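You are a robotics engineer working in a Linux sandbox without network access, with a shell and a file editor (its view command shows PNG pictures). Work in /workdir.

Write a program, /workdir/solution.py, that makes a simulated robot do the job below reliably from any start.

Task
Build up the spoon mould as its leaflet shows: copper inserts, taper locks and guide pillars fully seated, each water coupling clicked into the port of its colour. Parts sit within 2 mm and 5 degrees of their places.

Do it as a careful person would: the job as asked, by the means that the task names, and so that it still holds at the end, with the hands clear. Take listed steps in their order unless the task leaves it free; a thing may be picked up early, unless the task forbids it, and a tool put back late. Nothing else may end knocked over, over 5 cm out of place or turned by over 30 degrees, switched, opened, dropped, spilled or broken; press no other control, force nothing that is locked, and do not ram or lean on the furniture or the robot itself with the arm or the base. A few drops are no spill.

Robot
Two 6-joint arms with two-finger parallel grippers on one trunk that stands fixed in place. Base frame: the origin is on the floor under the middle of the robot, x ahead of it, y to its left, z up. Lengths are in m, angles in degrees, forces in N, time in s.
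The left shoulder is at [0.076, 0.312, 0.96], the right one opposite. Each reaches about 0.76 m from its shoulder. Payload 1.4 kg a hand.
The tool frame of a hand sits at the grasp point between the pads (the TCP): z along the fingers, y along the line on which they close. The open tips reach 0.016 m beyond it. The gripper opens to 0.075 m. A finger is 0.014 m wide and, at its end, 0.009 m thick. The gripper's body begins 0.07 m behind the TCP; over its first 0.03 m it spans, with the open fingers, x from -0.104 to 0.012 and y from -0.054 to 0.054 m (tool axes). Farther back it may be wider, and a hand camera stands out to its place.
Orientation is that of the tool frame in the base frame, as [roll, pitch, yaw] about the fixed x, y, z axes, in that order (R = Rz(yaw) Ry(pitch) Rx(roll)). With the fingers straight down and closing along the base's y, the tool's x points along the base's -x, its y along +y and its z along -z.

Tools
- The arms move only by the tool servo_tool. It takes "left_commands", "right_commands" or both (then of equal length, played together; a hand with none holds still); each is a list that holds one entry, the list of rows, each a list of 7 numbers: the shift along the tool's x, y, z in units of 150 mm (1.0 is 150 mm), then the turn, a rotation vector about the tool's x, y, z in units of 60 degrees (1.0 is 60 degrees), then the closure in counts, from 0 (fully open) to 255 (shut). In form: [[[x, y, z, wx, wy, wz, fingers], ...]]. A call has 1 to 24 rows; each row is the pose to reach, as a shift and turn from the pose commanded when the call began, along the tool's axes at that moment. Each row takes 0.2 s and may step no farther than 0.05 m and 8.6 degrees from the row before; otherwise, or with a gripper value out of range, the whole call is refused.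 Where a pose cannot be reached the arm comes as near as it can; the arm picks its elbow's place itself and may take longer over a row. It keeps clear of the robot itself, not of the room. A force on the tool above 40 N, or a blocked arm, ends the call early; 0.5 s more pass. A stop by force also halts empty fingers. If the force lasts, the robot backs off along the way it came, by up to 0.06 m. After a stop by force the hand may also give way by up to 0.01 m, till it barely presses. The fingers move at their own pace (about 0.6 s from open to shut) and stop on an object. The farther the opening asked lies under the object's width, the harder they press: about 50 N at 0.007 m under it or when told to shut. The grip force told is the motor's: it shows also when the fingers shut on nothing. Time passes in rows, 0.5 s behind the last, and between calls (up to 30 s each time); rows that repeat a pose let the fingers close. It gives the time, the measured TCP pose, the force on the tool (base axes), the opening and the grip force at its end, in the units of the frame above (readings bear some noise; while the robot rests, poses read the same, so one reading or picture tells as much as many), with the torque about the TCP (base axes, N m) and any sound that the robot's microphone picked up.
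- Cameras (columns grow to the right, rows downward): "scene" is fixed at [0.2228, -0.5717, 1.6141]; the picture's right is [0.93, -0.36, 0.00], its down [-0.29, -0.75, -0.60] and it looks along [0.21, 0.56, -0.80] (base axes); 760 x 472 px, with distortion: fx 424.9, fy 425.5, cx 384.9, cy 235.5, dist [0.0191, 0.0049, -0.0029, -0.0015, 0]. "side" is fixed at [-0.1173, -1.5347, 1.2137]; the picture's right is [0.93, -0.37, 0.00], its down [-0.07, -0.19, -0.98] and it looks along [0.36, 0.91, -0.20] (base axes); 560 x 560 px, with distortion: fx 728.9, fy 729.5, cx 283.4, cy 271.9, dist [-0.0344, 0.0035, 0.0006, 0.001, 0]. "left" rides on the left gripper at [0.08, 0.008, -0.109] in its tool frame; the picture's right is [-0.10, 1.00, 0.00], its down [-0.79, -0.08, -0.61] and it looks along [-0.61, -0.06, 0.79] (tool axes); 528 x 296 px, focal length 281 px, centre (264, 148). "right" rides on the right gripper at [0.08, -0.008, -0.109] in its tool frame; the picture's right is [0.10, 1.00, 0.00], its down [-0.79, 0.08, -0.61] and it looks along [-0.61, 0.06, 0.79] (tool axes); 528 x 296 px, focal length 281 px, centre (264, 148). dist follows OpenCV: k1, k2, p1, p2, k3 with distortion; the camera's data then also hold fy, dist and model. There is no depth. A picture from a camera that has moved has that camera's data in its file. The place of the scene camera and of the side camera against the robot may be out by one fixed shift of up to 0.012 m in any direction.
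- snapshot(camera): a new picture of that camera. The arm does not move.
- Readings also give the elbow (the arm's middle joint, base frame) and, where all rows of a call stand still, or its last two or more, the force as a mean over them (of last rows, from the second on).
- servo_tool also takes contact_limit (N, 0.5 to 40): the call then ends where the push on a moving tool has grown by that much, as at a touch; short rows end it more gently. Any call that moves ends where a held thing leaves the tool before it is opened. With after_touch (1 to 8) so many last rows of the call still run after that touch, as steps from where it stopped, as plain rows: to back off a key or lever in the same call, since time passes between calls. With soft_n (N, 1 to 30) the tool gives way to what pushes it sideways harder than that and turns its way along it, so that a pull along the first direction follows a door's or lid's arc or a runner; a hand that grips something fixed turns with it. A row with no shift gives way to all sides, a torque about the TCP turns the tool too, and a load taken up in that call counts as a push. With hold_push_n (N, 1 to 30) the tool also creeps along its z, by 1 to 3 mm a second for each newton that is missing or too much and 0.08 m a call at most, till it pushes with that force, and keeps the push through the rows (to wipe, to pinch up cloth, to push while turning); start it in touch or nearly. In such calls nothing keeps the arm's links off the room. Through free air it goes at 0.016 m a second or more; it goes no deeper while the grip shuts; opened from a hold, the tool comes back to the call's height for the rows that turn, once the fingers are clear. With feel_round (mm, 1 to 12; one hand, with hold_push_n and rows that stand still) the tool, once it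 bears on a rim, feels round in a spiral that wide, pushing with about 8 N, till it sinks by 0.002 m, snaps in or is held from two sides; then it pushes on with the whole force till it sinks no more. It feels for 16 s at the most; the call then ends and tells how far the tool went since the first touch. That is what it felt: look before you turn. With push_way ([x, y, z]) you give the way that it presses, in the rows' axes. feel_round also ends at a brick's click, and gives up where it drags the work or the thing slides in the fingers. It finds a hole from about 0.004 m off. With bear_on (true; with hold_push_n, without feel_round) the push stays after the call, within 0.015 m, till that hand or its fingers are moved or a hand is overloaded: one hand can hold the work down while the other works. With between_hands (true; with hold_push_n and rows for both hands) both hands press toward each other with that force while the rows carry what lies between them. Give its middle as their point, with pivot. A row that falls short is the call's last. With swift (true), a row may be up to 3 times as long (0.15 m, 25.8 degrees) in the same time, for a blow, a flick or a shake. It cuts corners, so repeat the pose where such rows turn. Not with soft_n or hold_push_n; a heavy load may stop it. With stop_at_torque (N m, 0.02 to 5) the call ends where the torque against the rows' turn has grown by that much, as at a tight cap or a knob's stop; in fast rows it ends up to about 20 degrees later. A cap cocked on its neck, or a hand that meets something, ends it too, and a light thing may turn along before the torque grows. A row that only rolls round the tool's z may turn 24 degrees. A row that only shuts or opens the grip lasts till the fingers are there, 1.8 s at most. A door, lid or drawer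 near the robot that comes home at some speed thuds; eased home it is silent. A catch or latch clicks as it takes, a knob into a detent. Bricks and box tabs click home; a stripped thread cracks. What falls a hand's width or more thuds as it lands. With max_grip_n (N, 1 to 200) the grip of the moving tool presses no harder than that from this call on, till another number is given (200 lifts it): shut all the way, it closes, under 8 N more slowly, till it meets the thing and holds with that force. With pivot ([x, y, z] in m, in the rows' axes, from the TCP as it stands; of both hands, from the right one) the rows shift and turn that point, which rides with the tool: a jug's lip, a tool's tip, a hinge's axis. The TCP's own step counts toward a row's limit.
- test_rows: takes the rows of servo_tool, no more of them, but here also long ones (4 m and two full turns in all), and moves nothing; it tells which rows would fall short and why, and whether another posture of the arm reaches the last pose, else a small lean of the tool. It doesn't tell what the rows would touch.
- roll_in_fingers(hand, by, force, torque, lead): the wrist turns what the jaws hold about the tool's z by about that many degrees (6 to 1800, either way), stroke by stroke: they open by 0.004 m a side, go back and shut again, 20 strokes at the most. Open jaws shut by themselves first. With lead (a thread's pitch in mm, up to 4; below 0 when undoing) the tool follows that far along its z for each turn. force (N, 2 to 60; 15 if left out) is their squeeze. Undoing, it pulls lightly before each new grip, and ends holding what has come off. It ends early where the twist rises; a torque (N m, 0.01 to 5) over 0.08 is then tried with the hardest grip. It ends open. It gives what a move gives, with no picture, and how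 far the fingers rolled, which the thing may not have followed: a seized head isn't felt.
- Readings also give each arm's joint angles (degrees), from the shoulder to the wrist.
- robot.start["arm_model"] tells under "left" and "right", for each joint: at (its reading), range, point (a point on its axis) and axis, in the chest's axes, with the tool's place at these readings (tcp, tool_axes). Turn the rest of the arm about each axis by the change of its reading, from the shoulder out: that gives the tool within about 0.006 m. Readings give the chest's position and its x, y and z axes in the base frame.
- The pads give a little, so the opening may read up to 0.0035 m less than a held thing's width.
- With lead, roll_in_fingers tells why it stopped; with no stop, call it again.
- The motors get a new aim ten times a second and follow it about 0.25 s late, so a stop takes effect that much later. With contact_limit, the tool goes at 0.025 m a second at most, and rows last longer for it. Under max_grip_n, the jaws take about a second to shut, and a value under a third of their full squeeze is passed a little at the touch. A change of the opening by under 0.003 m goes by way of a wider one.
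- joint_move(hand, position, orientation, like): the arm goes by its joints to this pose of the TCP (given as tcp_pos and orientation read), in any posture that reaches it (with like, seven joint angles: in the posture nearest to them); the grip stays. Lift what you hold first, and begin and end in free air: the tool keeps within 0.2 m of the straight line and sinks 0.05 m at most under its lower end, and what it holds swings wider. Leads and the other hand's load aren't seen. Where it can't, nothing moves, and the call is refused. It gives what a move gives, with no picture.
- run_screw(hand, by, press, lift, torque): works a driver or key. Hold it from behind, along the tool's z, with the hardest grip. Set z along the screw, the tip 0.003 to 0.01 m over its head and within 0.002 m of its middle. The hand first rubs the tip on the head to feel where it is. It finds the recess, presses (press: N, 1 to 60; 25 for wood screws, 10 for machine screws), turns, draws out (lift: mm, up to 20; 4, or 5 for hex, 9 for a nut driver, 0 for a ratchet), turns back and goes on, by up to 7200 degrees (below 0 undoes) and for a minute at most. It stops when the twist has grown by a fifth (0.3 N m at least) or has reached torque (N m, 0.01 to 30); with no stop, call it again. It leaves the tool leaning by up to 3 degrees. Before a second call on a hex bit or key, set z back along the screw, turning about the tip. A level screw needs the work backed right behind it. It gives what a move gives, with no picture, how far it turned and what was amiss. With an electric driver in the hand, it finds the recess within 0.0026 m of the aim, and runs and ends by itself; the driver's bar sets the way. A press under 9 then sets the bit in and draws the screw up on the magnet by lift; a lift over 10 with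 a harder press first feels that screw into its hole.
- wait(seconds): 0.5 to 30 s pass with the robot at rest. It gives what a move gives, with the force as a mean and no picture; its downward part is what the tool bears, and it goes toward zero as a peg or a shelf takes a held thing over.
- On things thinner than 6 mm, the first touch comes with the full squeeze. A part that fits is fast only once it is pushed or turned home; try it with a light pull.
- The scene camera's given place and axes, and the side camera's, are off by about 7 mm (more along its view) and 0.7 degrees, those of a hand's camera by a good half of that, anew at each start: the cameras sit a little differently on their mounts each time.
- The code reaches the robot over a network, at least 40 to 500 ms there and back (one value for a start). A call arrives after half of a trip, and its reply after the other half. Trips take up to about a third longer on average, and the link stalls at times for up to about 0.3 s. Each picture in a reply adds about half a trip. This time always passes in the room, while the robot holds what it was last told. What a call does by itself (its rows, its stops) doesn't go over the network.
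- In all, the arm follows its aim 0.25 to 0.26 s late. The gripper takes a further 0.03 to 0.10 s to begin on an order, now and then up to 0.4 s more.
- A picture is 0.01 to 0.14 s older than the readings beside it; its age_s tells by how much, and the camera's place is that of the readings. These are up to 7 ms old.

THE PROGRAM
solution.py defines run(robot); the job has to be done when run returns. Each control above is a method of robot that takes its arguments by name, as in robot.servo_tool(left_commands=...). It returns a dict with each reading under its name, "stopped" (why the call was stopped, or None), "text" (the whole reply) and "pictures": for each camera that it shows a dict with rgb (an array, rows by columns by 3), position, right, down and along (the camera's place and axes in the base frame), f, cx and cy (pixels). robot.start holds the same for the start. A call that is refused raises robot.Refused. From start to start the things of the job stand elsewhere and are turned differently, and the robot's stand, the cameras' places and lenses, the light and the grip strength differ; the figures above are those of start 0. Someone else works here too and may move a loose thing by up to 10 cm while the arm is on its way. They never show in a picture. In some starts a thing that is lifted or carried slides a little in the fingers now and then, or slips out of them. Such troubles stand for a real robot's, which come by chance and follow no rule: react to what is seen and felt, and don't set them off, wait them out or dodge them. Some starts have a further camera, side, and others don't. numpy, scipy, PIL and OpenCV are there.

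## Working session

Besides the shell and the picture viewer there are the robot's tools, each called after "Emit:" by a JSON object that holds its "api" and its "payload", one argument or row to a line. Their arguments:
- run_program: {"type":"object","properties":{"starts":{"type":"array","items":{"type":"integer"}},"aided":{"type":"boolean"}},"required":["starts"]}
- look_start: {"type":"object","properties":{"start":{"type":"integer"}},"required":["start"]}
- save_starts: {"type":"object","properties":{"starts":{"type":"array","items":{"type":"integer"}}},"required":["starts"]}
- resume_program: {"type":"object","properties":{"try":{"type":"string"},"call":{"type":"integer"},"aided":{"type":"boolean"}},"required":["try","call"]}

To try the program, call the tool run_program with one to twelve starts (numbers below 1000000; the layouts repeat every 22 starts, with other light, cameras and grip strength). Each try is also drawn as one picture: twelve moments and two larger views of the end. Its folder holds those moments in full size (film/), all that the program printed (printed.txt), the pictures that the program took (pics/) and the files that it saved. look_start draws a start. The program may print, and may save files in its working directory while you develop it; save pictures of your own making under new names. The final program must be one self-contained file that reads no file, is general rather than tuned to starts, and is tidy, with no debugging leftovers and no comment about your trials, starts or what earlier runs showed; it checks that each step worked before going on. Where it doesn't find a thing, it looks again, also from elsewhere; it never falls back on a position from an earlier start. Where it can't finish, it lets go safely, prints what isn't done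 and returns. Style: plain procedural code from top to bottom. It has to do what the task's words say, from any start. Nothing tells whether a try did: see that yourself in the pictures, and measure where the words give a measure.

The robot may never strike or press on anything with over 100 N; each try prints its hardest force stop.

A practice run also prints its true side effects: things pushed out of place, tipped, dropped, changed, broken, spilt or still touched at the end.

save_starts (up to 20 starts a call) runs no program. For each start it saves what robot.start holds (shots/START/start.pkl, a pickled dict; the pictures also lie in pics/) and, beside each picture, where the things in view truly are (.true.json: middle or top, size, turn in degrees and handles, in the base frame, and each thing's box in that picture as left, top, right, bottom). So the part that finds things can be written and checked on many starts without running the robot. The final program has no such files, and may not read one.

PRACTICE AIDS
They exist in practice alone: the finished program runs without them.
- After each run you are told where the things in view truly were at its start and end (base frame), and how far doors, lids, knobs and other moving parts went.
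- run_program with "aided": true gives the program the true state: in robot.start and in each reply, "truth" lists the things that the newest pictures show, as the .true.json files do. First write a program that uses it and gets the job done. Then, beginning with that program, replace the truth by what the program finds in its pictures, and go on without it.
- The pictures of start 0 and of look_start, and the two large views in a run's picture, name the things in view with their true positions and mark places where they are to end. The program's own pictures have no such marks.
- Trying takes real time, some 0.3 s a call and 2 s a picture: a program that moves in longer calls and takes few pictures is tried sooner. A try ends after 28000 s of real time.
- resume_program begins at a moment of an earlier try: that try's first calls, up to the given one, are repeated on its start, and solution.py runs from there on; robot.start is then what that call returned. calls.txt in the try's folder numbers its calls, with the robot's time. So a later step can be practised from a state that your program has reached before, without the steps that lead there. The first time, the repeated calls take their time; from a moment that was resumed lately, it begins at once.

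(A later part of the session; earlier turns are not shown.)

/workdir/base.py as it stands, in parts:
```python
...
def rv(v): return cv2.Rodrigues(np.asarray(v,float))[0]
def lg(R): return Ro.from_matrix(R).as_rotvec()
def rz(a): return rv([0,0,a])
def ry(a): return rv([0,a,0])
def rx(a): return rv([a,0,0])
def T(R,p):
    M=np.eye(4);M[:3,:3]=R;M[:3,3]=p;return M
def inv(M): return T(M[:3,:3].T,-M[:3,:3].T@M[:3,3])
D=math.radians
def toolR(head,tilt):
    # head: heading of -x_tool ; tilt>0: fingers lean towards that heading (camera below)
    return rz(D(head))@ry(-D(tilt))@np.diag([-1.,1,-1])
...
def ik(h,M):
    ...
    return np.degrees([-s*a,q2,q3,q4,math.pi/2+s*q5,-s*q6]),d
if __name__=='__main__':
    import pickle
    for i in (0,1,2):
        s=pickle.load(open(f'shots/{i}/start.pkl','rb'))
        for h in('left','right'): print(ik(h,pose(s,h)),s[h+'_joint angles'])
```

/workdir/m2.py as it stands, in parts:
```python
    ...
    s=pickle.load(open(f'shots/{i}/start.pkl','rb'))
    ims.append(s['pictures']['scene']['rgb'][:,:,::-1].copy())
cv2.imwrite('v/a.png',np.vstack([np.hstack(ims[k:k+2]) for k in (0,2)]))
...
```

View /workdir/v/a.png

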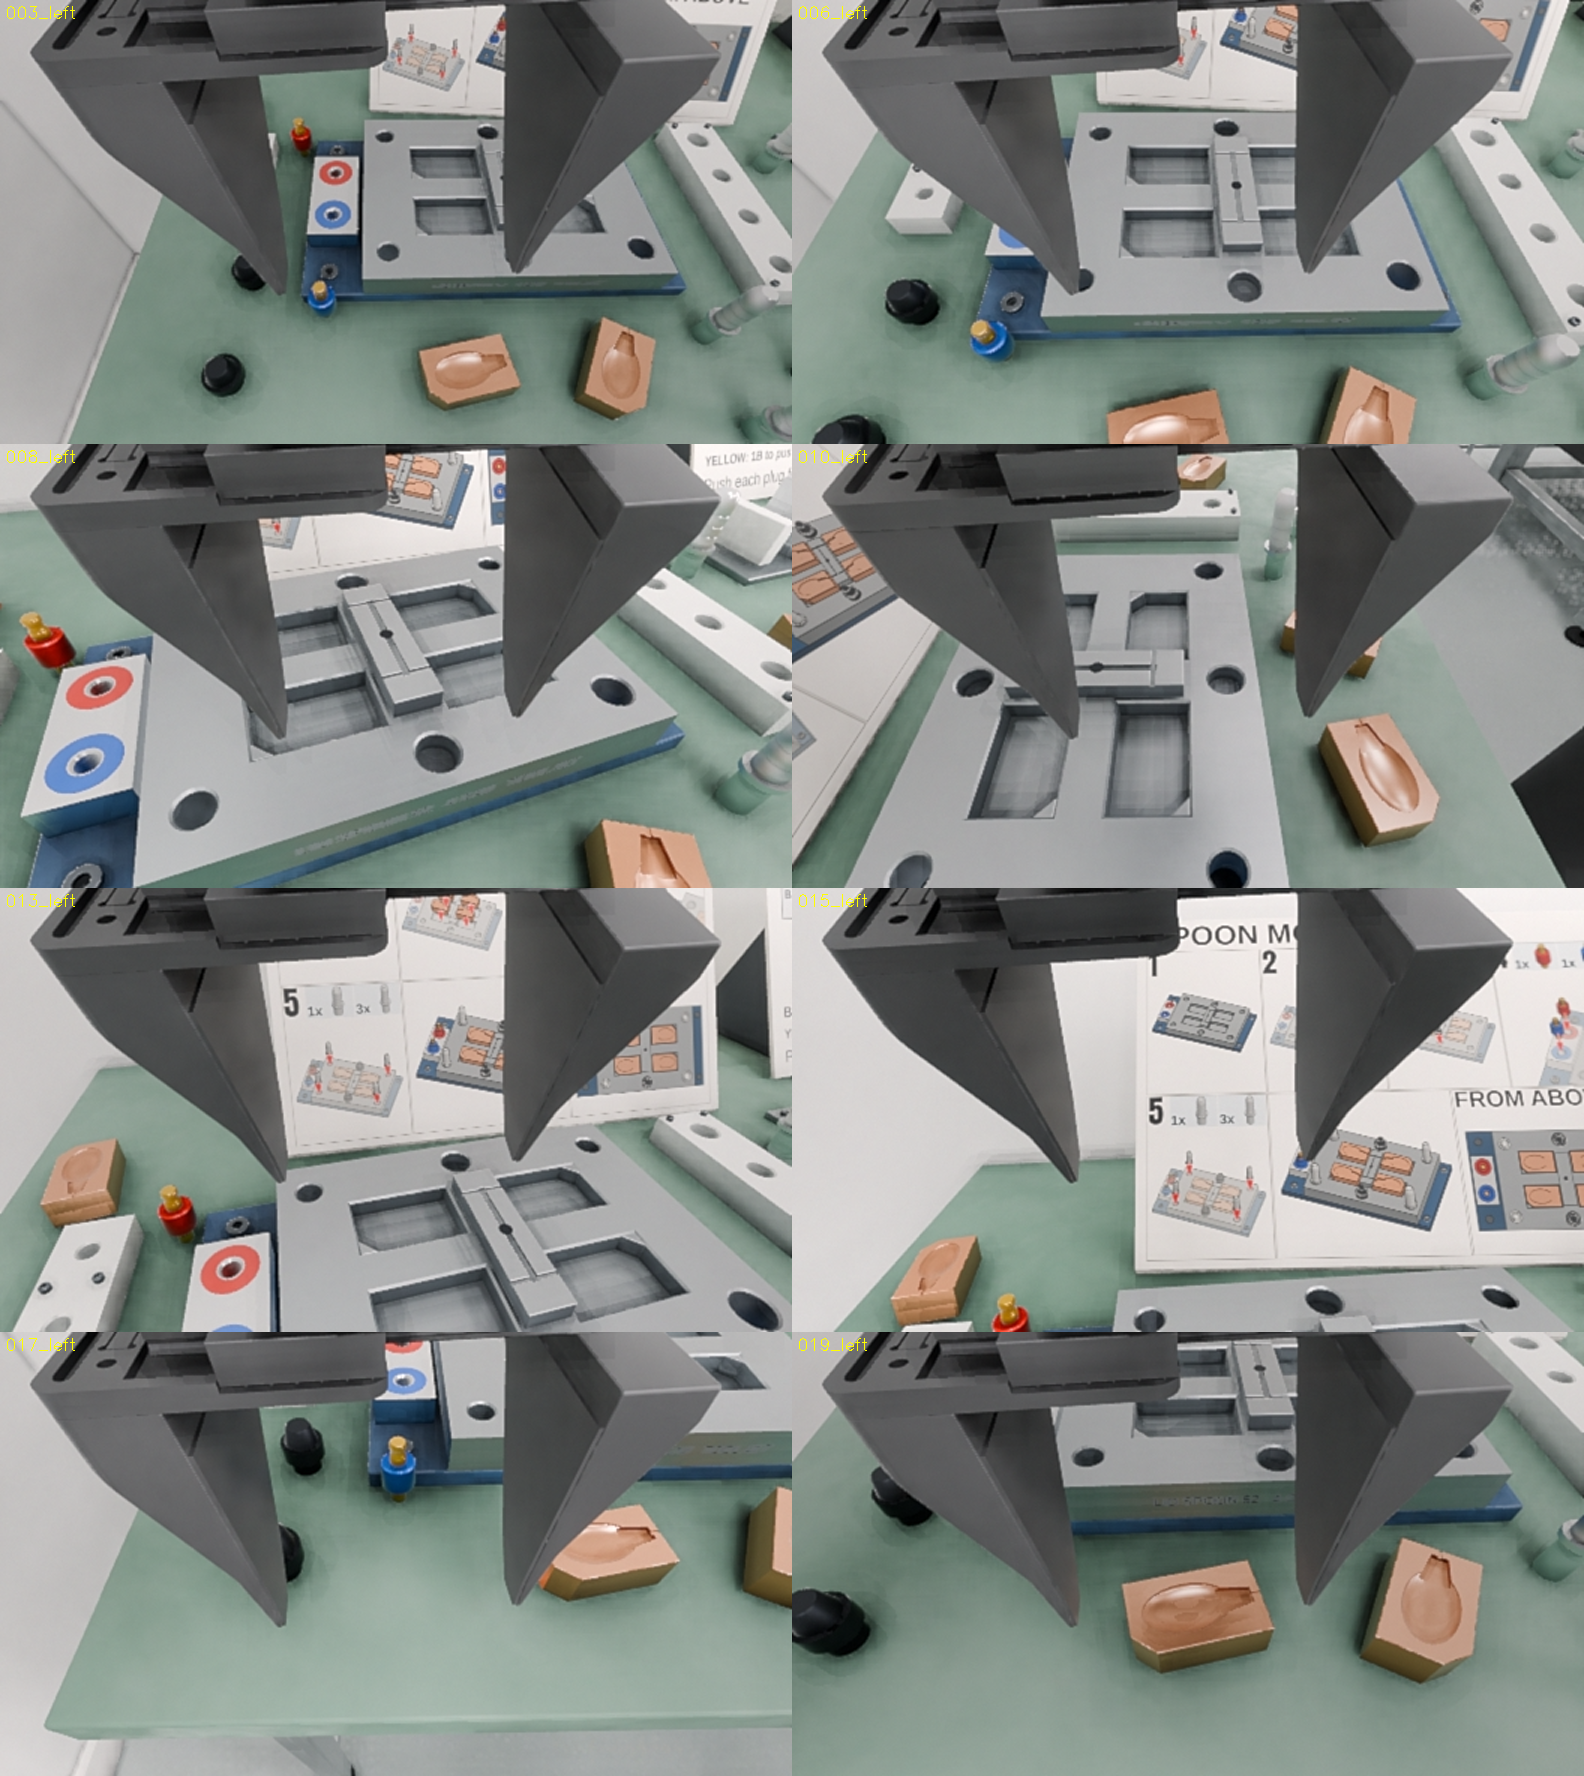

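```bash
cd /workdir; cat > cr.py <<'E'
import sys,cv2,numpy as np,os
# cr.py out cols scale w h  file:x:y ...   (x,y = top-left in upright picture)
out,cols,sc,w,h=sys.argv[1],int(sys.argv[2]),float(sys.argv[3]),int(sys.argv[4]),int(sys.argv[5]);ims=[]
for a in sys.argv[6:]:
    f,x,y=a.split(':');x=int(x);y=int(y)
    im=cv2.imread(f)
    if 'left' in f or 'right' in f: im=im[::-1,::-1]
    im=cv2.copyMakeBorder(im,0,h,0,w,0)[y:y+h,x:x+w]
    im=cv2.resize(im,None,fx=sc,fy=sc,interpolation=cv2.INTER_CUBIC)
    cv2.putText(im,os.path.basename(f)[:-4],(5,18),0,.55,(0,255,255),1);ims.append(im)
while len(ims)%cols: ims.append(ims[0]*0)
cv2.imwrite(out,np.vstack([np.hstack(ims[k:k+cols]) for k in range(0,len(ims),cols)]))
E
P=runs/004_start0/pics; python3 cr.py v/a.png 2 3.5 220 180 $P/010_left.png:95:80 $P/013_left.png:225:116 $P/008_left.png:150:60 $P/019_left.png:210:80
```

```text
(no output)
```

View /workdir/v/a.png

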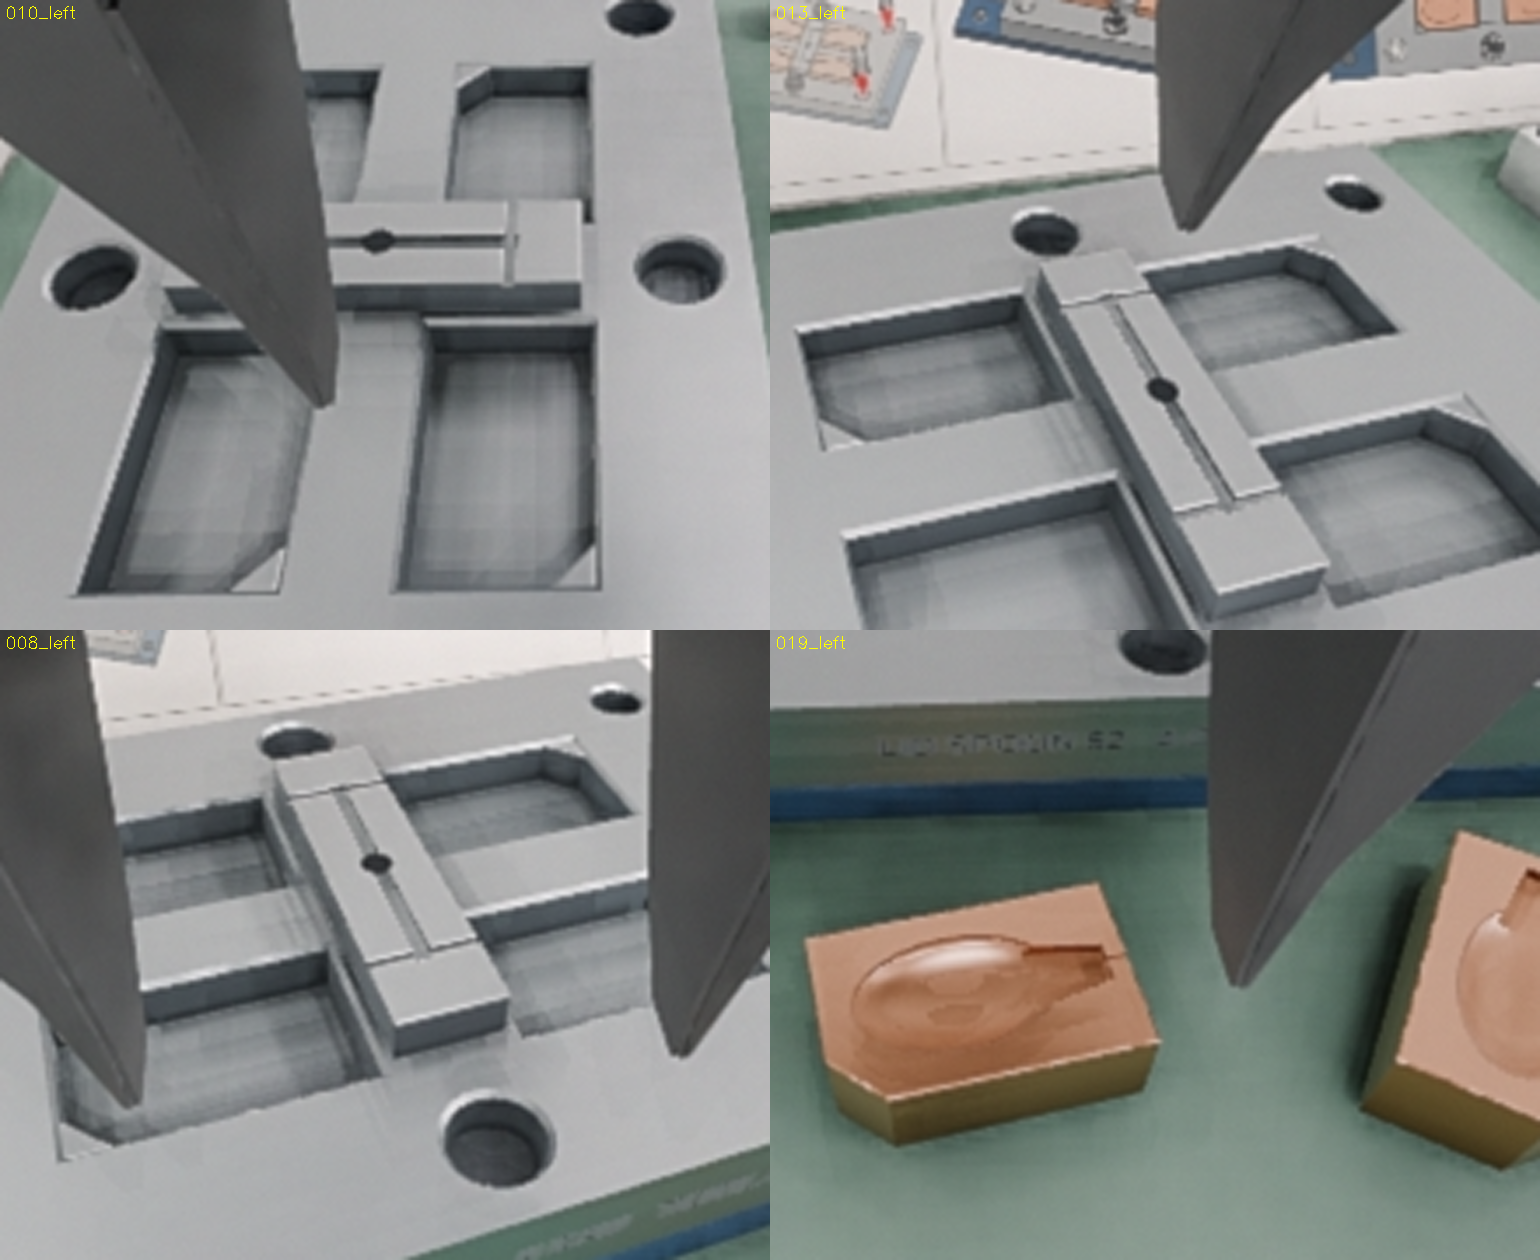

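```bash
cd /workdir; cat > ba0.py <<'E'
from base import *
import json
from scipy.optimize import least_squares
P='runs/004_start0/pics/'
off={'003':(0,0),'006':(792,0),'008':(0,444),'010':(792,444),'013':(0,888),'015':(792,888),'017':(0,1332),'019':(792,1332)}
obs={
'003':dict(hFL=(384,135),hFM=(487,131),hNL=(388,251),hNR=(640,246),red=(335,173),blue=(332,214),cFL=(365,120),cNL=(362,278),cNR=(676,274),A1=(418,347),A2=(504,333),A3=(519,376),B1=(604,317),B2=(656,336),B4=(575,385),pFL1=(410,148),pNL1=(414,198),pNL2=(416,235),bNL=(304,296),bNR=(685,288),mNL=(307,234),mFL=(314,157),mNR=(357,234),mFR=(359,156)),
'006':dict(hFL=(1100,133),hFM=(1226,127),hNM=(1243,285),hNR=(1403,274),cFL=(1079,113),cNL=(1042,316),cNR=(1448,309),pFL1=(1128,146),pNL1=(1123,209),pNL2=(1120,258),sprue=(1236,185),bNR=(1461,326),A2=(1217,390),B1=(1349,367),B2=(1416,397),r1=(1224,244),r2=(1262,243)),
'008':dict(hFM=(351,582),hFR=(488,564),hNL=(194,809),hNM=(437,752),hNR=(612,689),red=(100,687),blue=(85,764),sprue=(386,634),cNR=(678,712),B1=(601,821),B2=(694,824),mNL=(22,817),mFL=(68,665),mFR=(146,655),mNR=(131,795),pNL2=(250,762),r1=(393,704),r2=(442,692),bNR=(685,734)),
'010':dict(hFM=(975,682),hNM=(1225,679),hNR=(1208,570),hNL=(1229,868),hFL=(910,868),sprue=(1097,667),cNR=(1240,554),A2=(1322,725),A3=(1384,713),A1=(1379,832),pNL2=(1191,818),pNL1=(1103,818),pFL1=(965,819),r1=(1183,686),r2=(1184,650)),
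'013':dict(hFL=(308,1193),hFM=(455,1161),hFR=(587,1145),hNR=(755,1310),red=(230,1269),sprue=(506,1229),cFL=(277,1183),cFR=(598,1125),pFL1=(348,1203),pNL1=(368,1291),mFL=(197,1240),mFR=(270,1232),r1=(527,1317),r2=(576,1304)),
'019':dict(hNL=(1088,1457),hNM=(1275,1458),sprue=(1260,1368),cNR=(1508,1475),A1=(1122,1585),A2=(1249,1561),A3=(1274,1629),B1=(1403,1538),B2=(1483,1562),B4=(1378,1638),r1=(1250,1414),r2=(1293,1412),bNR=(1522,1509)),
}
def ins(c,yaw,s): return np.array([*c,0.764])+rz(D(yaw))@np.array([s[0]*.031,s[1]*.019,0])
known={'A1':ins((.422,.098),101,(1,-1)),'A2':ins((.422,.098),101,(-1,-1)),'A3':ins((.422,.098),101,(-1,1)),
'B1':ins((.421,-.011),151,(-1,-1)),'B2':ins((.421,-.011),151,(-1,1)),'B4':ins((.421,-.011),151,(1,-1))}
names=sorted({n for o in obs.values() for n in o}-set(known));cams={}
for k in obs:
    j=json.load(open(P+k+'_left.json'));cams[k]=T(np.array([j['right'],j['down'],j['along']]).T,j['position'])
def px(k,p): return np.array([527-((p[0]-off[k][0]+.5)/1.5-.5),295-((p[1]-off[k][1]+.5)/1.5-.5)])
X=[]
for n in names:
    k=[k for k in obs if n in obs[k]][0];u=px(k,obs[k][n]);d=cams[k][:3,:3]@[(u[0]-264)/281.4,(u[1]-148)/281.4,1];X.append(cams[k][:3,3]+d*(0.78-cams[k][2,3])/d[2])
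x0=np.r_[np.ravel(X),np.zeros(6*len(obs))]
def res(x):
    X=dict(zip(names,x[:3*len(names)].reshape(-1,3)));X.update(known);r=[]
    for i,k in enumerate(obs):
        c=x[3*len(names)+6*i:][:6];C=T(rv(c[:3])@cams[k][:3,:3],cams[k][:3,3]+c[3:])
        for n,p in obs[k].items():
            q=C[:3,:3].T@(X[n]-C[:3,3]);r+=list(q[:2]/q[2]*281.4+[263.5,147.5]-px(k,p))
    top=[X[n][2] for n in names if n[0] in 'hcp'];r+=list((np.array(top)-np.mean(top))*3000)
    return np.array(r)
s=least_squares(res,x0,loss='soft_l1');print(np.sqrt(np.mean(s.fun**2)))
X=dict(zip(names,s.x[:3*len(names)].reshape(-1,3)))
c=(X['hFL']+X['hFR']+X['hNL']+X['hNR'])/4;d=X['hFL']+X['hNL']-X['hFR']-X['hNR'];a=math.atan2(d[1],d[0])-np.pi/2
print(c,np.degrees(a))
for n in names: print(n,rz(-a)@(X[n]-c)*1000)
for i,k in enumerate(obs): cc=s.x[3*len(names)+6*i:][:6];print(k,np.degrees(cc[:3]),cc[3:]*1000)
E
python3 ba0.py
```

```text
0.9798785534382193
[0.5748 0.0508 0.7802] -0.38535582522361916
bNL [ -52.3552  185.9722 -103.9236]
bNR [ -88.7378 -145.7162  -28.5427]
blue [-22.8323 149.2302  -7.8518]
cFL [ 88.891  122.0381  -0.0275]
cFR [  86.08   -124.0497   -0.0272]
cNL [-90.0516 120.9906  -0.0396]
cNR [ -89.8209 -121.3354   -0.0189]
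hFL [ 66.8584 101.7522   0.025 ]
hFM [72.3867  0.2232 -0.0159]
hFR [  65.7618 -100.5781   -0.0388]
hNL [-66.8584 100.8514   0.0532]
hNM [-71.9144  -0.5558  -0.0388]
hNR [ -65.7618 -102.0255   -0.0393]
mFL [ 56.3863 171.6539 -12.5161]
mFR [ 46.1821 127.8365  -6.8199]
mNL [-42.9405 168.7385  -7.5592]
mNR [-49.0065 126.5984  -3.4099]
pFL1 [51.4066 79.0445 -0.0547]
pNL1 [-11.0907  78.5203  -0.0526]
pNL2 [-51.1862  78.402   -0.076 ]
r1 [-47.5717  11.4903  10.2295]
r2 [-48.2436 -12.6323  11.6822]
red [ 25.5975 149.0118  -6.8296]
sprue [ 0.3351 -1.0863 11.01  ]
003 [0.5349 2.3805 4.5838] [ 8.8687 -5.5956  5.0736]
006 [0.7283 3.2358 4.4429] [14.5512  0.1153  3.3117]
008 [0.2068 3.7256 4.3285] [7.326  1.6801 0.899 ]
010 [-0.2479  3.3797  4.3493] [-2.7425  5.0669 -3.3888]
013 [-0.5005  3.3705  3.1857] [ 5.6661 -3.8026  0.8775]
019 [0.2338 2.7027 3.9047] [14.9939  3.9904  1.3129]
```

```bash
cd /workdir; cat > vis0.py <<'E'
from base import *
import json,pickle
from scipy.optimize import least_squares
def mkview(p):
    im=p['rgb'];f=p['f'];K=np.array([[f,0,p['cx']-.5],[0,p.get('fy',f),p['cy']-.5],[0,0,1]])
    if p.get('dist') is not None: im=cv2.undistort(im,K,np.array(p['dist'],float))
    R=np.array([p['right'],p['down'],p['along']],float).T;u,_,vt=np.linalg.svd(R)
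    return dict(rgb=im,K=K,C=T(u@vt,p['position']))
def loadview(f):
    j=json.load(open(f[:-4]+'.json'));j['rgb']=cv2.imread(f)[:,:,::-1].copy();return mkview(j)
def app(M,P): return P@M[:3,:3].T+M[:3,3]
def proj(K,Q): return Q[...,:2]/Q[...,2:]*K[[0,1],[0,1]]+K[:2,2]
def topdown(v,z,x0=0.25,x1=0.95,y0=-0.55,y1=0.5,res=0.0015,C=None):
    X,Y=np.meshgrid(np.arange(x0,x1,res),np.arange(y0,y1,res))
    Q=app(inv(v['C'] if C is None else C),np.dstack([X,Y,X*0+z]));Q[...,2]=np.maximum(Q[...,2],1e-3)
    u=proj(v['K'],Q).astype(np.float32)
    return cv2.remap(v['rgb'],u[...,0],u[...,1],cv2.INTER_CUBIC)
def seg(a,b,n):
    a=np.array(a,float);b=np.array(b,float);t=(np.arange(n)+.5)/n;t=.06+.88*t
    return a+(b-a)*t[:,None],np.tile((b-a)/np.linalg.norm(b-a),(n,1))
def circ(c,r,n):
    a=np.arange(n)*2*np.pi/n;z=a*0
    return np.array(c)+r*np.c_[np.cos(a),np.sin(a),z],np.c_[-np.sin(a),np.cos(a),z]
def rect(u0,u1,v0,v1,z,nu,nv):
    c=[(u0,v0,z),(u1,v0,z),(u1,v1,z),(u0,v1,z)]
    s=[seg(c[i],c[(i+1)%4],(nu,nv)[i%2]) for i in range(4)]
    return np.vstack([a for a,b in s]),np.vstack([b for a,b in s])
PAR=dict(pu=90,pv=121,hu=66,hv=101,hr=9.5,hR=11.5,lu=72,lr=11,ku0=11,ku1=51,kv0=15,kv1=79,ru=48,rv=12,rz=11,ou=24,ov=149,oz=-7,oR=17,mu=45,mv1=170,bu=90,bv0=-146,bv1=186,bz=-28)
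def model(p):
    L=[('plate',rect(-p['pu'],p['pu'],-p['pv'],p['pv'],0,20,28))]
    for su in(-1,1):
        for sv in(-1,1):
            L.append(('bore',circ((su*p['hu'],sv*p['hv'],0),p['hR'] if su<0 and sv<0 else p['hr'],14)))
            u=sorted((su*p['ku0'],su*p['ku1']));v=sorted((sv*p['kv0'],sv*p['kv1']))
            L.append(('pocket',rect(*u,*v,0,6,9)))
        L.append(('bore',circ((su*p['lu'],0,0),p['lr'],14)))
        L.append(('ring',circ((su*p['ou'],p['ov'],p['oz']),p['oR'],18)))
    L.append(('runner',rect(-p['ru'],p['ru'],-p['rv'],p['rv'],p['rz'],12,3)))
    L.append(('mani',rect(-p['mu'],p['mu'],125,p['mv1'],p['oz'],10,6)))
    return np.vstack([a for n,(a,b) in L])/1000,np.vstack([b for n,(a,b) in L]),np.concatenate([[n]*len(a) for n,(a,b) in L])
def find_mould(v):
    res=.002;im=topdown(v,.78,res=res).astype(np.float32)
    gx=cv2.Sobel(im,-1,1,0)/8;gy=cv2.Sobel(im,-1,0,1)/8
    a=(gx*gx-gy*gy).sum(2);b=2*(gx*gy).sum(2);m=np.hypot(a,b)+60
    F=cv2.GaussianBlur(np.dstack([a/m,b/m]),(0,0),.8)
    P,Tn,_=model(PAR);best=(-1e9,)
    k=P[:,2]>-.01;k&=P[:,2]<.005
    for yaw in np.radians(np.arange(-180,180,3)):
        R=rz(yaw);q=np.round(app(T(R,[0,0,0]),P[k])[:,:2]/res).astype(int)+95;t=Tn[k]@R.T
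        tp=np.zeros((191,191,2),np.float32);tp[q[:,1],q[:,0]]=np.c_[t[:,1]**2-t[:,0]**2,-2*t[:,0]*t[:,1]]
        s=cv2.matchTemplate(cv2.copyMakeBorder(F,95,95,95,95,0),tp,cv2.TM_CCORR);_,mx,_,loc=cv2.minMaxLoc(s)
        if mx>best[0]: best=(mx,.25+loc[0]*res,-.55+loc[1]*res,yaw)
    return best[0]/k.sum(),T(rz(best[3]),[best[1],best[2],.78])
def draw(v,Cm,P,sc=3,col=(255,255,0),im=None):
    if im is None: im=cv2.resize(v['rgb'],None,fx=sc,fy=sc,interpolation=cv2.INTER_CUBIC)
    Q=app(inv(Cm),P)
    for u in proj(v['K'],Q[Q[:,2]>.01]):
        if np.abs(u).max()<3000: cv2.circle(im,tuple(np.round(((u+.5)*sc-.5)*16).astype(int).tolist()),14,col,-1,cv2.LINE_AA,4)
    return im
if __name__=='__main__':
    out={};ims=[]
    for i in range(22):
        s=pickle.load(open(f'shots/{i}/start.pkl','rb'));v=mkview(s['pictures']['scene'])
        sc,M=find_mould(v);out[i]=M;print(i,round(sc,2),M[:3,3],np.degrees(lg(M[:3,:3])[2]).round())
        im=topdown(v,.745,-.25,.4,-.42,.42,.0028,C=inv(T(M[:3,:3],[*M[:2,3],0]))@v['C'])
        im=np.ascontiguousarray(im.transpose(1,0,2)[::-1,::-1,::-1]);cv2.putText(im,str(i),(5,20),0,.7,(0,0,255),2);ims.append(im)
    pickle.dump(out,open('moulds.pkl','wb'))
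    ims+=[ims[0]*0]*3
    cv2.imwrite('v/a.png',np.vstack([np.hstack(ims[k:k+5]) for k in range(0,25,5)]))
E
time python3 vis0.py
```

```text
0 0.68 [0.578 0.04  0.78 ] 0.0
1 0.6 [ 0.536 -0.004  0.78 ] 0.0
2 0.59 [0.54 0.02 0.78] 0.0
3 0.75 [ 0.568 -0.004  0.78 ] 0.0
4 0.65 [0.582 0.058 0.78 ] 0.0
5 0.76 [0.542 0.098 0.78 ] 0.0
6 0.65 [ 0.586 -0.014  0.78 ] 0.0
7 0.72 [ 0.526 -0.002  0.78 ] 0.0
8 0.66 [0.592 0.046 0.78 ] 0.0
9 0.62 [0.512 0.002 0.78 ] 0.0
10 0.63 [0.562 0.07  0.78 ] 0.0
11 0.62 [0.524 0.014 0.78 ] 0.0
12 0.66 [0.522 0.05  0.78 ] 0.0
13 0.54 [0.552 0.036 0.78 ] 0.0
14 0.74 [ 0.632 -0.014  0.78 ] 0.0
15 0.7 [ 0.444 -0.168  0.78 ] -45.0
16 0.6 [0.528 0.088 0.78 ] -180.0
17 0.76 [ 0.534 -0.004  0.78 ] 0.0
18 0.68 [0.574 0.048 0.78 ] 0.0
19 0.64 [0.516 0.054 0.78 ] 0.0
20 0.67 [0.524 0.092 0.78 ] 0.0
21 0.61 [0.576 0.014 0.78 ] 0.0
real	3m7.281s
user	2m51.917s
sys	0m15.584s
```

View /workdir/v/a.png

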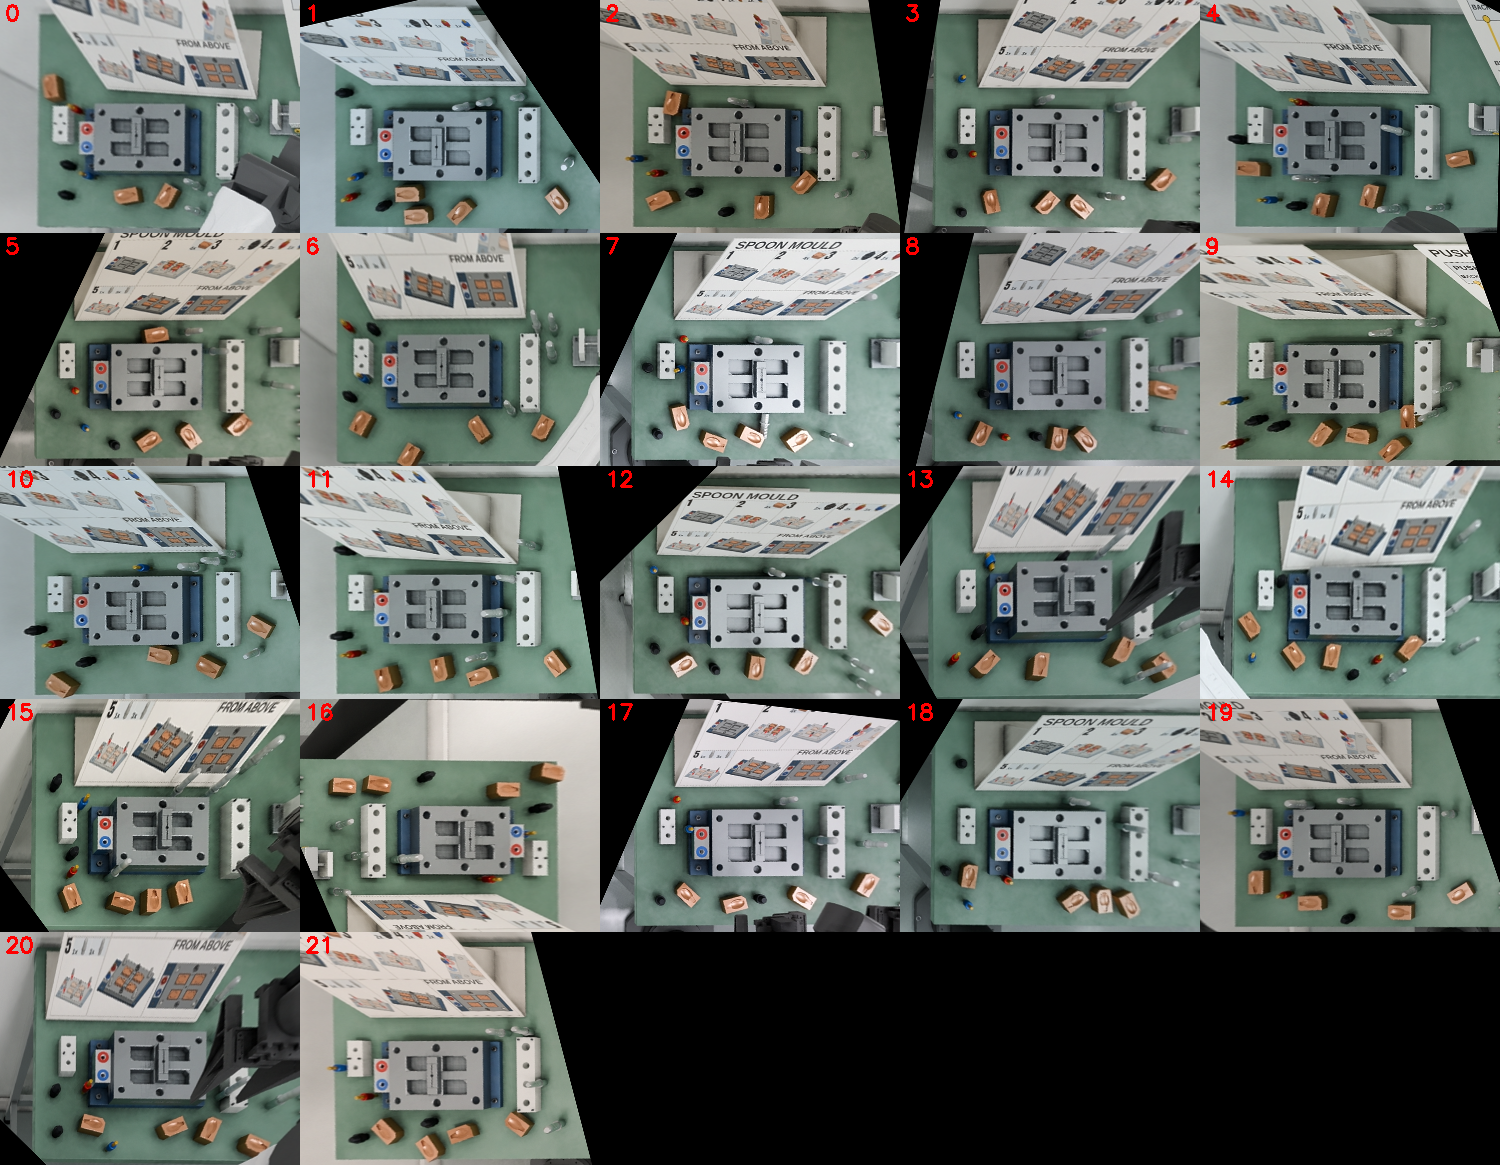

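```bash
cd /workdir; cat >> base.py <<'E'
def fk(h,q):
    s=1 if h=='left' else -1
    q=np.radians(q);R=rz(-s*q[0]);p=np.array([.06,.3*s,.96])+R@[.02,0,0]
    R=R@ry(q[1]);p=p+R@[0,0,.264]
    R=R@ry(q[2]-np.pi/2);p=p+R@[.245,0,.06]
    R=R@ry(q[3]);p=p+R@[.074,0,0]
    R=R@rz(s*(q[4]-np.pi/2))@rx(-s*q[5])@np.array([[0,0,1.],[0,1,0],[-1,0,0]])
    return T(R,p+R@[.044,0,.1663])
def eul(M): return [float(x) for x in Ro.from_matrix(M[:3,:3]).as_euler('xyz',degrees=True)]
E
python3 - <<'E'
import sys;sys.path.insert(0,'/workdir')
from base import *
for h in('left','right'):
    M=T(toolR(30,20),[.5,.1,.9]);q,d=ik(h,M);print(q,np.abs(fk(h,q)-M).max())
import pickle
m=pickle.load(open('/workdir/moulds.pkl','rb'));m[16][:3,:3]=np.eye(3);pickle.dump(m,open('/workdir/moulds.pkl','wb'))
E
cat > solution.py <<'E'
import sys,os,pickle,time
sys.path.insert(0,'/workdir')
from base import *
def run(robot):
    n=int(os.getcwd().split('start')[-1].split('_')[0]);Mo=pickle.load(open('/workdir/moulds.pkl','rb'))[n%22]
    rng=np.random.default_rng(n);cmd={};log=[];st={}
    def jm(h,M):
        r=robot.joint_move(hand=h,position=[float(x) for x in M[:3,3]],orientation=eul(M));cmd[h]=M;st[h]=r;log.append(('jm',h,M,r));return r
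    def go(h,M,g=0,hold=0,**k):
        C=cmd[h];d=inv(C)@M;w=lg(d[:3,:3]);n=max(2,int(np.ceil(max(np.linalg.norm(d[:3,3])/0.04,np.linalg.norm(w)/D(7)))))
        rows=[[*(d[:3,3]*i/n/0.15),*(w*i/n/D(60)),g] for i in range(1,n+1)];rows+=rows[-1:]*hold
        r=robot.servo_tool(**{h+'_commands':[[list(map(float,x)) for x in rows]]},**k);cmd[h]=M;st[h]=r;log.append(('go',h,M,r))
        if r['stopped']: print(r['stopped'])
        return r
    def snap(c):
        r=robot.snapshot(camera=c);log.append(('snap',c,None,r));return r
    park={'left':T(toolR(0,0),[.28,.42,1.0]),'right':T(toolR(0,0),[.28,-.42,1.0])}
    for h in park: jm(h,park[h])
    snap('scene')
    for h,s in (('left',1),('right',-1)):
        go(h,T(toolR(-s*20,10),[.42,s*.15,.95]));snap(h)
        k=0
        while k<14:
            p=app1(Mo,[rng.uniform(-.12,.03),s*rng.uniform(-.02,.14),rng.uniform(.075,.12)])
            M=T(toolR(-s*rng.uniform(-10,110),rng.uniform(-10,30)),p);q=ik(h,M)
            if q is None or q[1]>.505 or abs(q[0][5])>110 or abs(q[0][3])>84: continue
            if any(ik(h,T(cmd[h][:3,:3]@rv(lg(cmd[h][:3,:3].T@M[:3,:3])*a),cmd[h][:3,3]*(1-a)+a*p)) is None for a in(.25,.5,.75)): continue
            if app1(inv(Mo),app1(M,[-.104,0,-.07]))[0]>.15: continue
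            go(h,M,hold=2);snap(h);k+=1
        go(h,T(toolR(-s*20,15),app1(Mo,[-.08,s*.08,.09])));snap(h)
        q0=ik(h,cmd[h])[0]
        for j in range(6):
            for a in (1,2,3,4,4.3,4.6,3.5,2.5,1.5,.5,-.5,-1.5,-2.5,-2.8,0):
                q=q0.copy();q[j]+=a*(.6 if j<3 else 1.5);go(h,fk(h,q),hold=1)
                if a in(4.6,-2.8): snap(h)
        go(h,T(toolR(-s*20,10),[.4,s*.2,.97]));go(h,park[h])
    pickle.dump(log,open('log.pkl','wb'))
def app1(M,p): return M[:3,:3]@np.array(p)+M[:3,3]
E
```

```text
[ 25.97    45.2403  58.9886  64.2582 106.4661  54.2987] 2.220446049250313e-16Traceback (most recent call last):
  File "<stdin>", line 4, in <module>
TypeError: cannot unpack non-iterable NoneType object
```

Emit:
{"api": "run_program", "payload": {
  "starts": [1,10]
}}

```text
start 1: the program ran to its end; ended at 347 s after 275 calls; force stops 0; side effects: none; picture: runs/005_start1/film.png
truly, at the start (base frame, m): cavity insert middle [0.331, 0.075, 0.752], turned -86.0 degrees; cavity insert middle [0.391, 0.099, 0.752], turned -87.0 degrees; cavity insert middle [0.345, -0.042, 0.752], turned -44.0 degrees; cavity insert middle [0.376, -0.304, 0.752], turned -140.0 degrees; guide pillar middle [0.64, -0.122, 0.778], turned -7.0 degrees; guide pillar middle [0.628, -0.063, 0.778], turned 83.0 degrees; guide pillar middle [0.653, -0.207, 0.778], turned -100.0 degrees; thick guide pillar middle [0.482, -0.336, 0.778], turned -18.0 degrees; taper lock middle [0.661, 0.275, 0.757], turned -157.0 degrees; taper lock middle [0.357, 0.167, 0.757], turned -21.0 degrees; blue water coupling middle [0.438, 0.233, 0.763], turned -129.0 degrees; red water coupling middle [0.383, 0.25, 0.763], turned -161.0 degrees; blue hose plug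 middle [0.346, -0.438, 0.747], turned 180.0 degrees; yellow hose plug middle [0.386, -0.438, 0.747], turned 180.0 degrees; blue hose plug middle [0.426, -0.438, 0.747], turned 180.0 degrees; yellow hose plug middle [0.466, -0.438, 0.747], turned 180.0 degrees
truly, at the end (base frame, m): cavity insert middle [0.331, 0.075, 0.752], turned -86.0 degrees; cavity insert middle [0.391, 0.099, 0.752], turned -87.0 degrees; cavity insert middle [0.345, -0.042, 0.752], turned -44.0 degrees; cavity insert middle [0.376, -0.304, 0.752], turned -140.0 degrees; guide pillar middle [0.64, -0.122, 0.778], turned -7.0 degrees; guide pillar middle [0.628, -0.063, 0.778], turned 83.0 degrees; guide pillar middle [0.653, -0.207, 0.778], turned -100.0 degrees; thick guide pillar middle [0.482, -0.336, 0.778], turned -18.0 degrees; taper lock middle [0.661, 0.275, 0.757], turned -157.0 degrees; taper lock middle [0.357, 0.167, 0.757], turned -21.0 degrees; blue water coupling middle [0.438, 0.233, 0.763], turned -129.0 degrees; red water coupling middle [0.383, 0.25, 0.763], turned -161.0 degrees; blue hose plug middle [0.346, -0.438, 0.747], turned 180.0 degrees; yellow hose plug middle [0.386, -0.438, 0.747], turned 180.0 degrees; blue hose plug middle [0.426, -0.438, 0.747], turned 180.0 degrees; yellow hose plug middle [0.466, -0.438, 0.747], turned 180.0 degrees

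start 10: the program ran to its end; ended at 305 s after 275 calls; force stops 0; side effects: none; picture: runs/005_start10/film.png
truly, at the start (base frame, m): cavity insert middle [0.451, 0.003, 0.752], turned -102.0 degrees; cavity insert middle [0.373, 0.277, 0.752], turned 55.0 degrees; cavity insert middle [0.526, -0.262, 0.752], turned 60.0 degrees; cavity insert middle [0.418, -0.124, 0.752], turned 62.0 degrees; guide pillar middle [0.723, -0.197, 0.778], turned 50.0 degrees; guide pillar middle [0.704, -0.153, 0.778], turned 96.0 degrees; guide pillar middle [0.459, -0.259, 0.778], turned -76.0 degrees; thick guide pillar middle [0.689, -0.097, 0.778], turned 20.0 degrees; taper lock middle [0.523, 0.341, 0.757], turned 114.0 degrees; taper lock middle [0.436, 0.207, 0.757], turned -14.0 degrees; blue water coupling middle [0.689, 0.047, 0.763], turned -138.0 degrees; red water coupling middle [0.487, 0.283, 0.763], turned 139.0 degrees; blue hose plug middle [0.396, -0.388, 0.747], turned 180.0 degrees; yellow hose plug middle [0.436, -0.388, 0.747], turned 180.0 degrees; blue hose plug middle [0.476, -0.388, 0.747], turned 180.0 degrees; yellow hose plug middle [0.516, -0.388, 0.747], turned 180.0 degrees
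truly, at the end (base frame, m): cavity insert middle [0.451, 0.003, 0.752], turned -102.0 degrees; cavity insert middle [0.373, 0.277, 0.752], turned 55.0 degrees; cavity insert middle [0.526, -0.262, 0.752], turned 60.0 degrees; cavity insert middle [0.418, -0.124, 0.752], turned 62.0 degrees; guide pillar middle [0.723, -0.197, 0.778], turned 50.0 degrees; guide pillar middle [0.704, -0.153, 0.778], turned 96.0 degrees; guide pillar middle [0.459, -0.259, 0.778], turned -76.0 degrees; thick guide pillar middle [0.689, -0.097, 0.778], turned 20.0 degrees; taper lock middle [0.523, 0.341, 0.757], turned 114.0 degrees; taper lock middle [0.436, 0.207, 0.757], turned -14.0 degrees; blue water coupling middle [0.689, 0.047, 0.763], turned -138.0 degrees; red water coupling middle [0.487, 0.283, 0.763], turned 139.0 degrees; blue hose plug middle [0.396, -0.388, 0.747], turned 180.0 degrees; yellow hose plug middle [0.436, -0.388, 0.747], turned 180.0 degrees; blue hose plug middle [0.476, -0.388, 0.747], turned 180.0 degrees; yellow hose plug middle [0.516, -0.388, 0.747], turned 180.0 degrees
```

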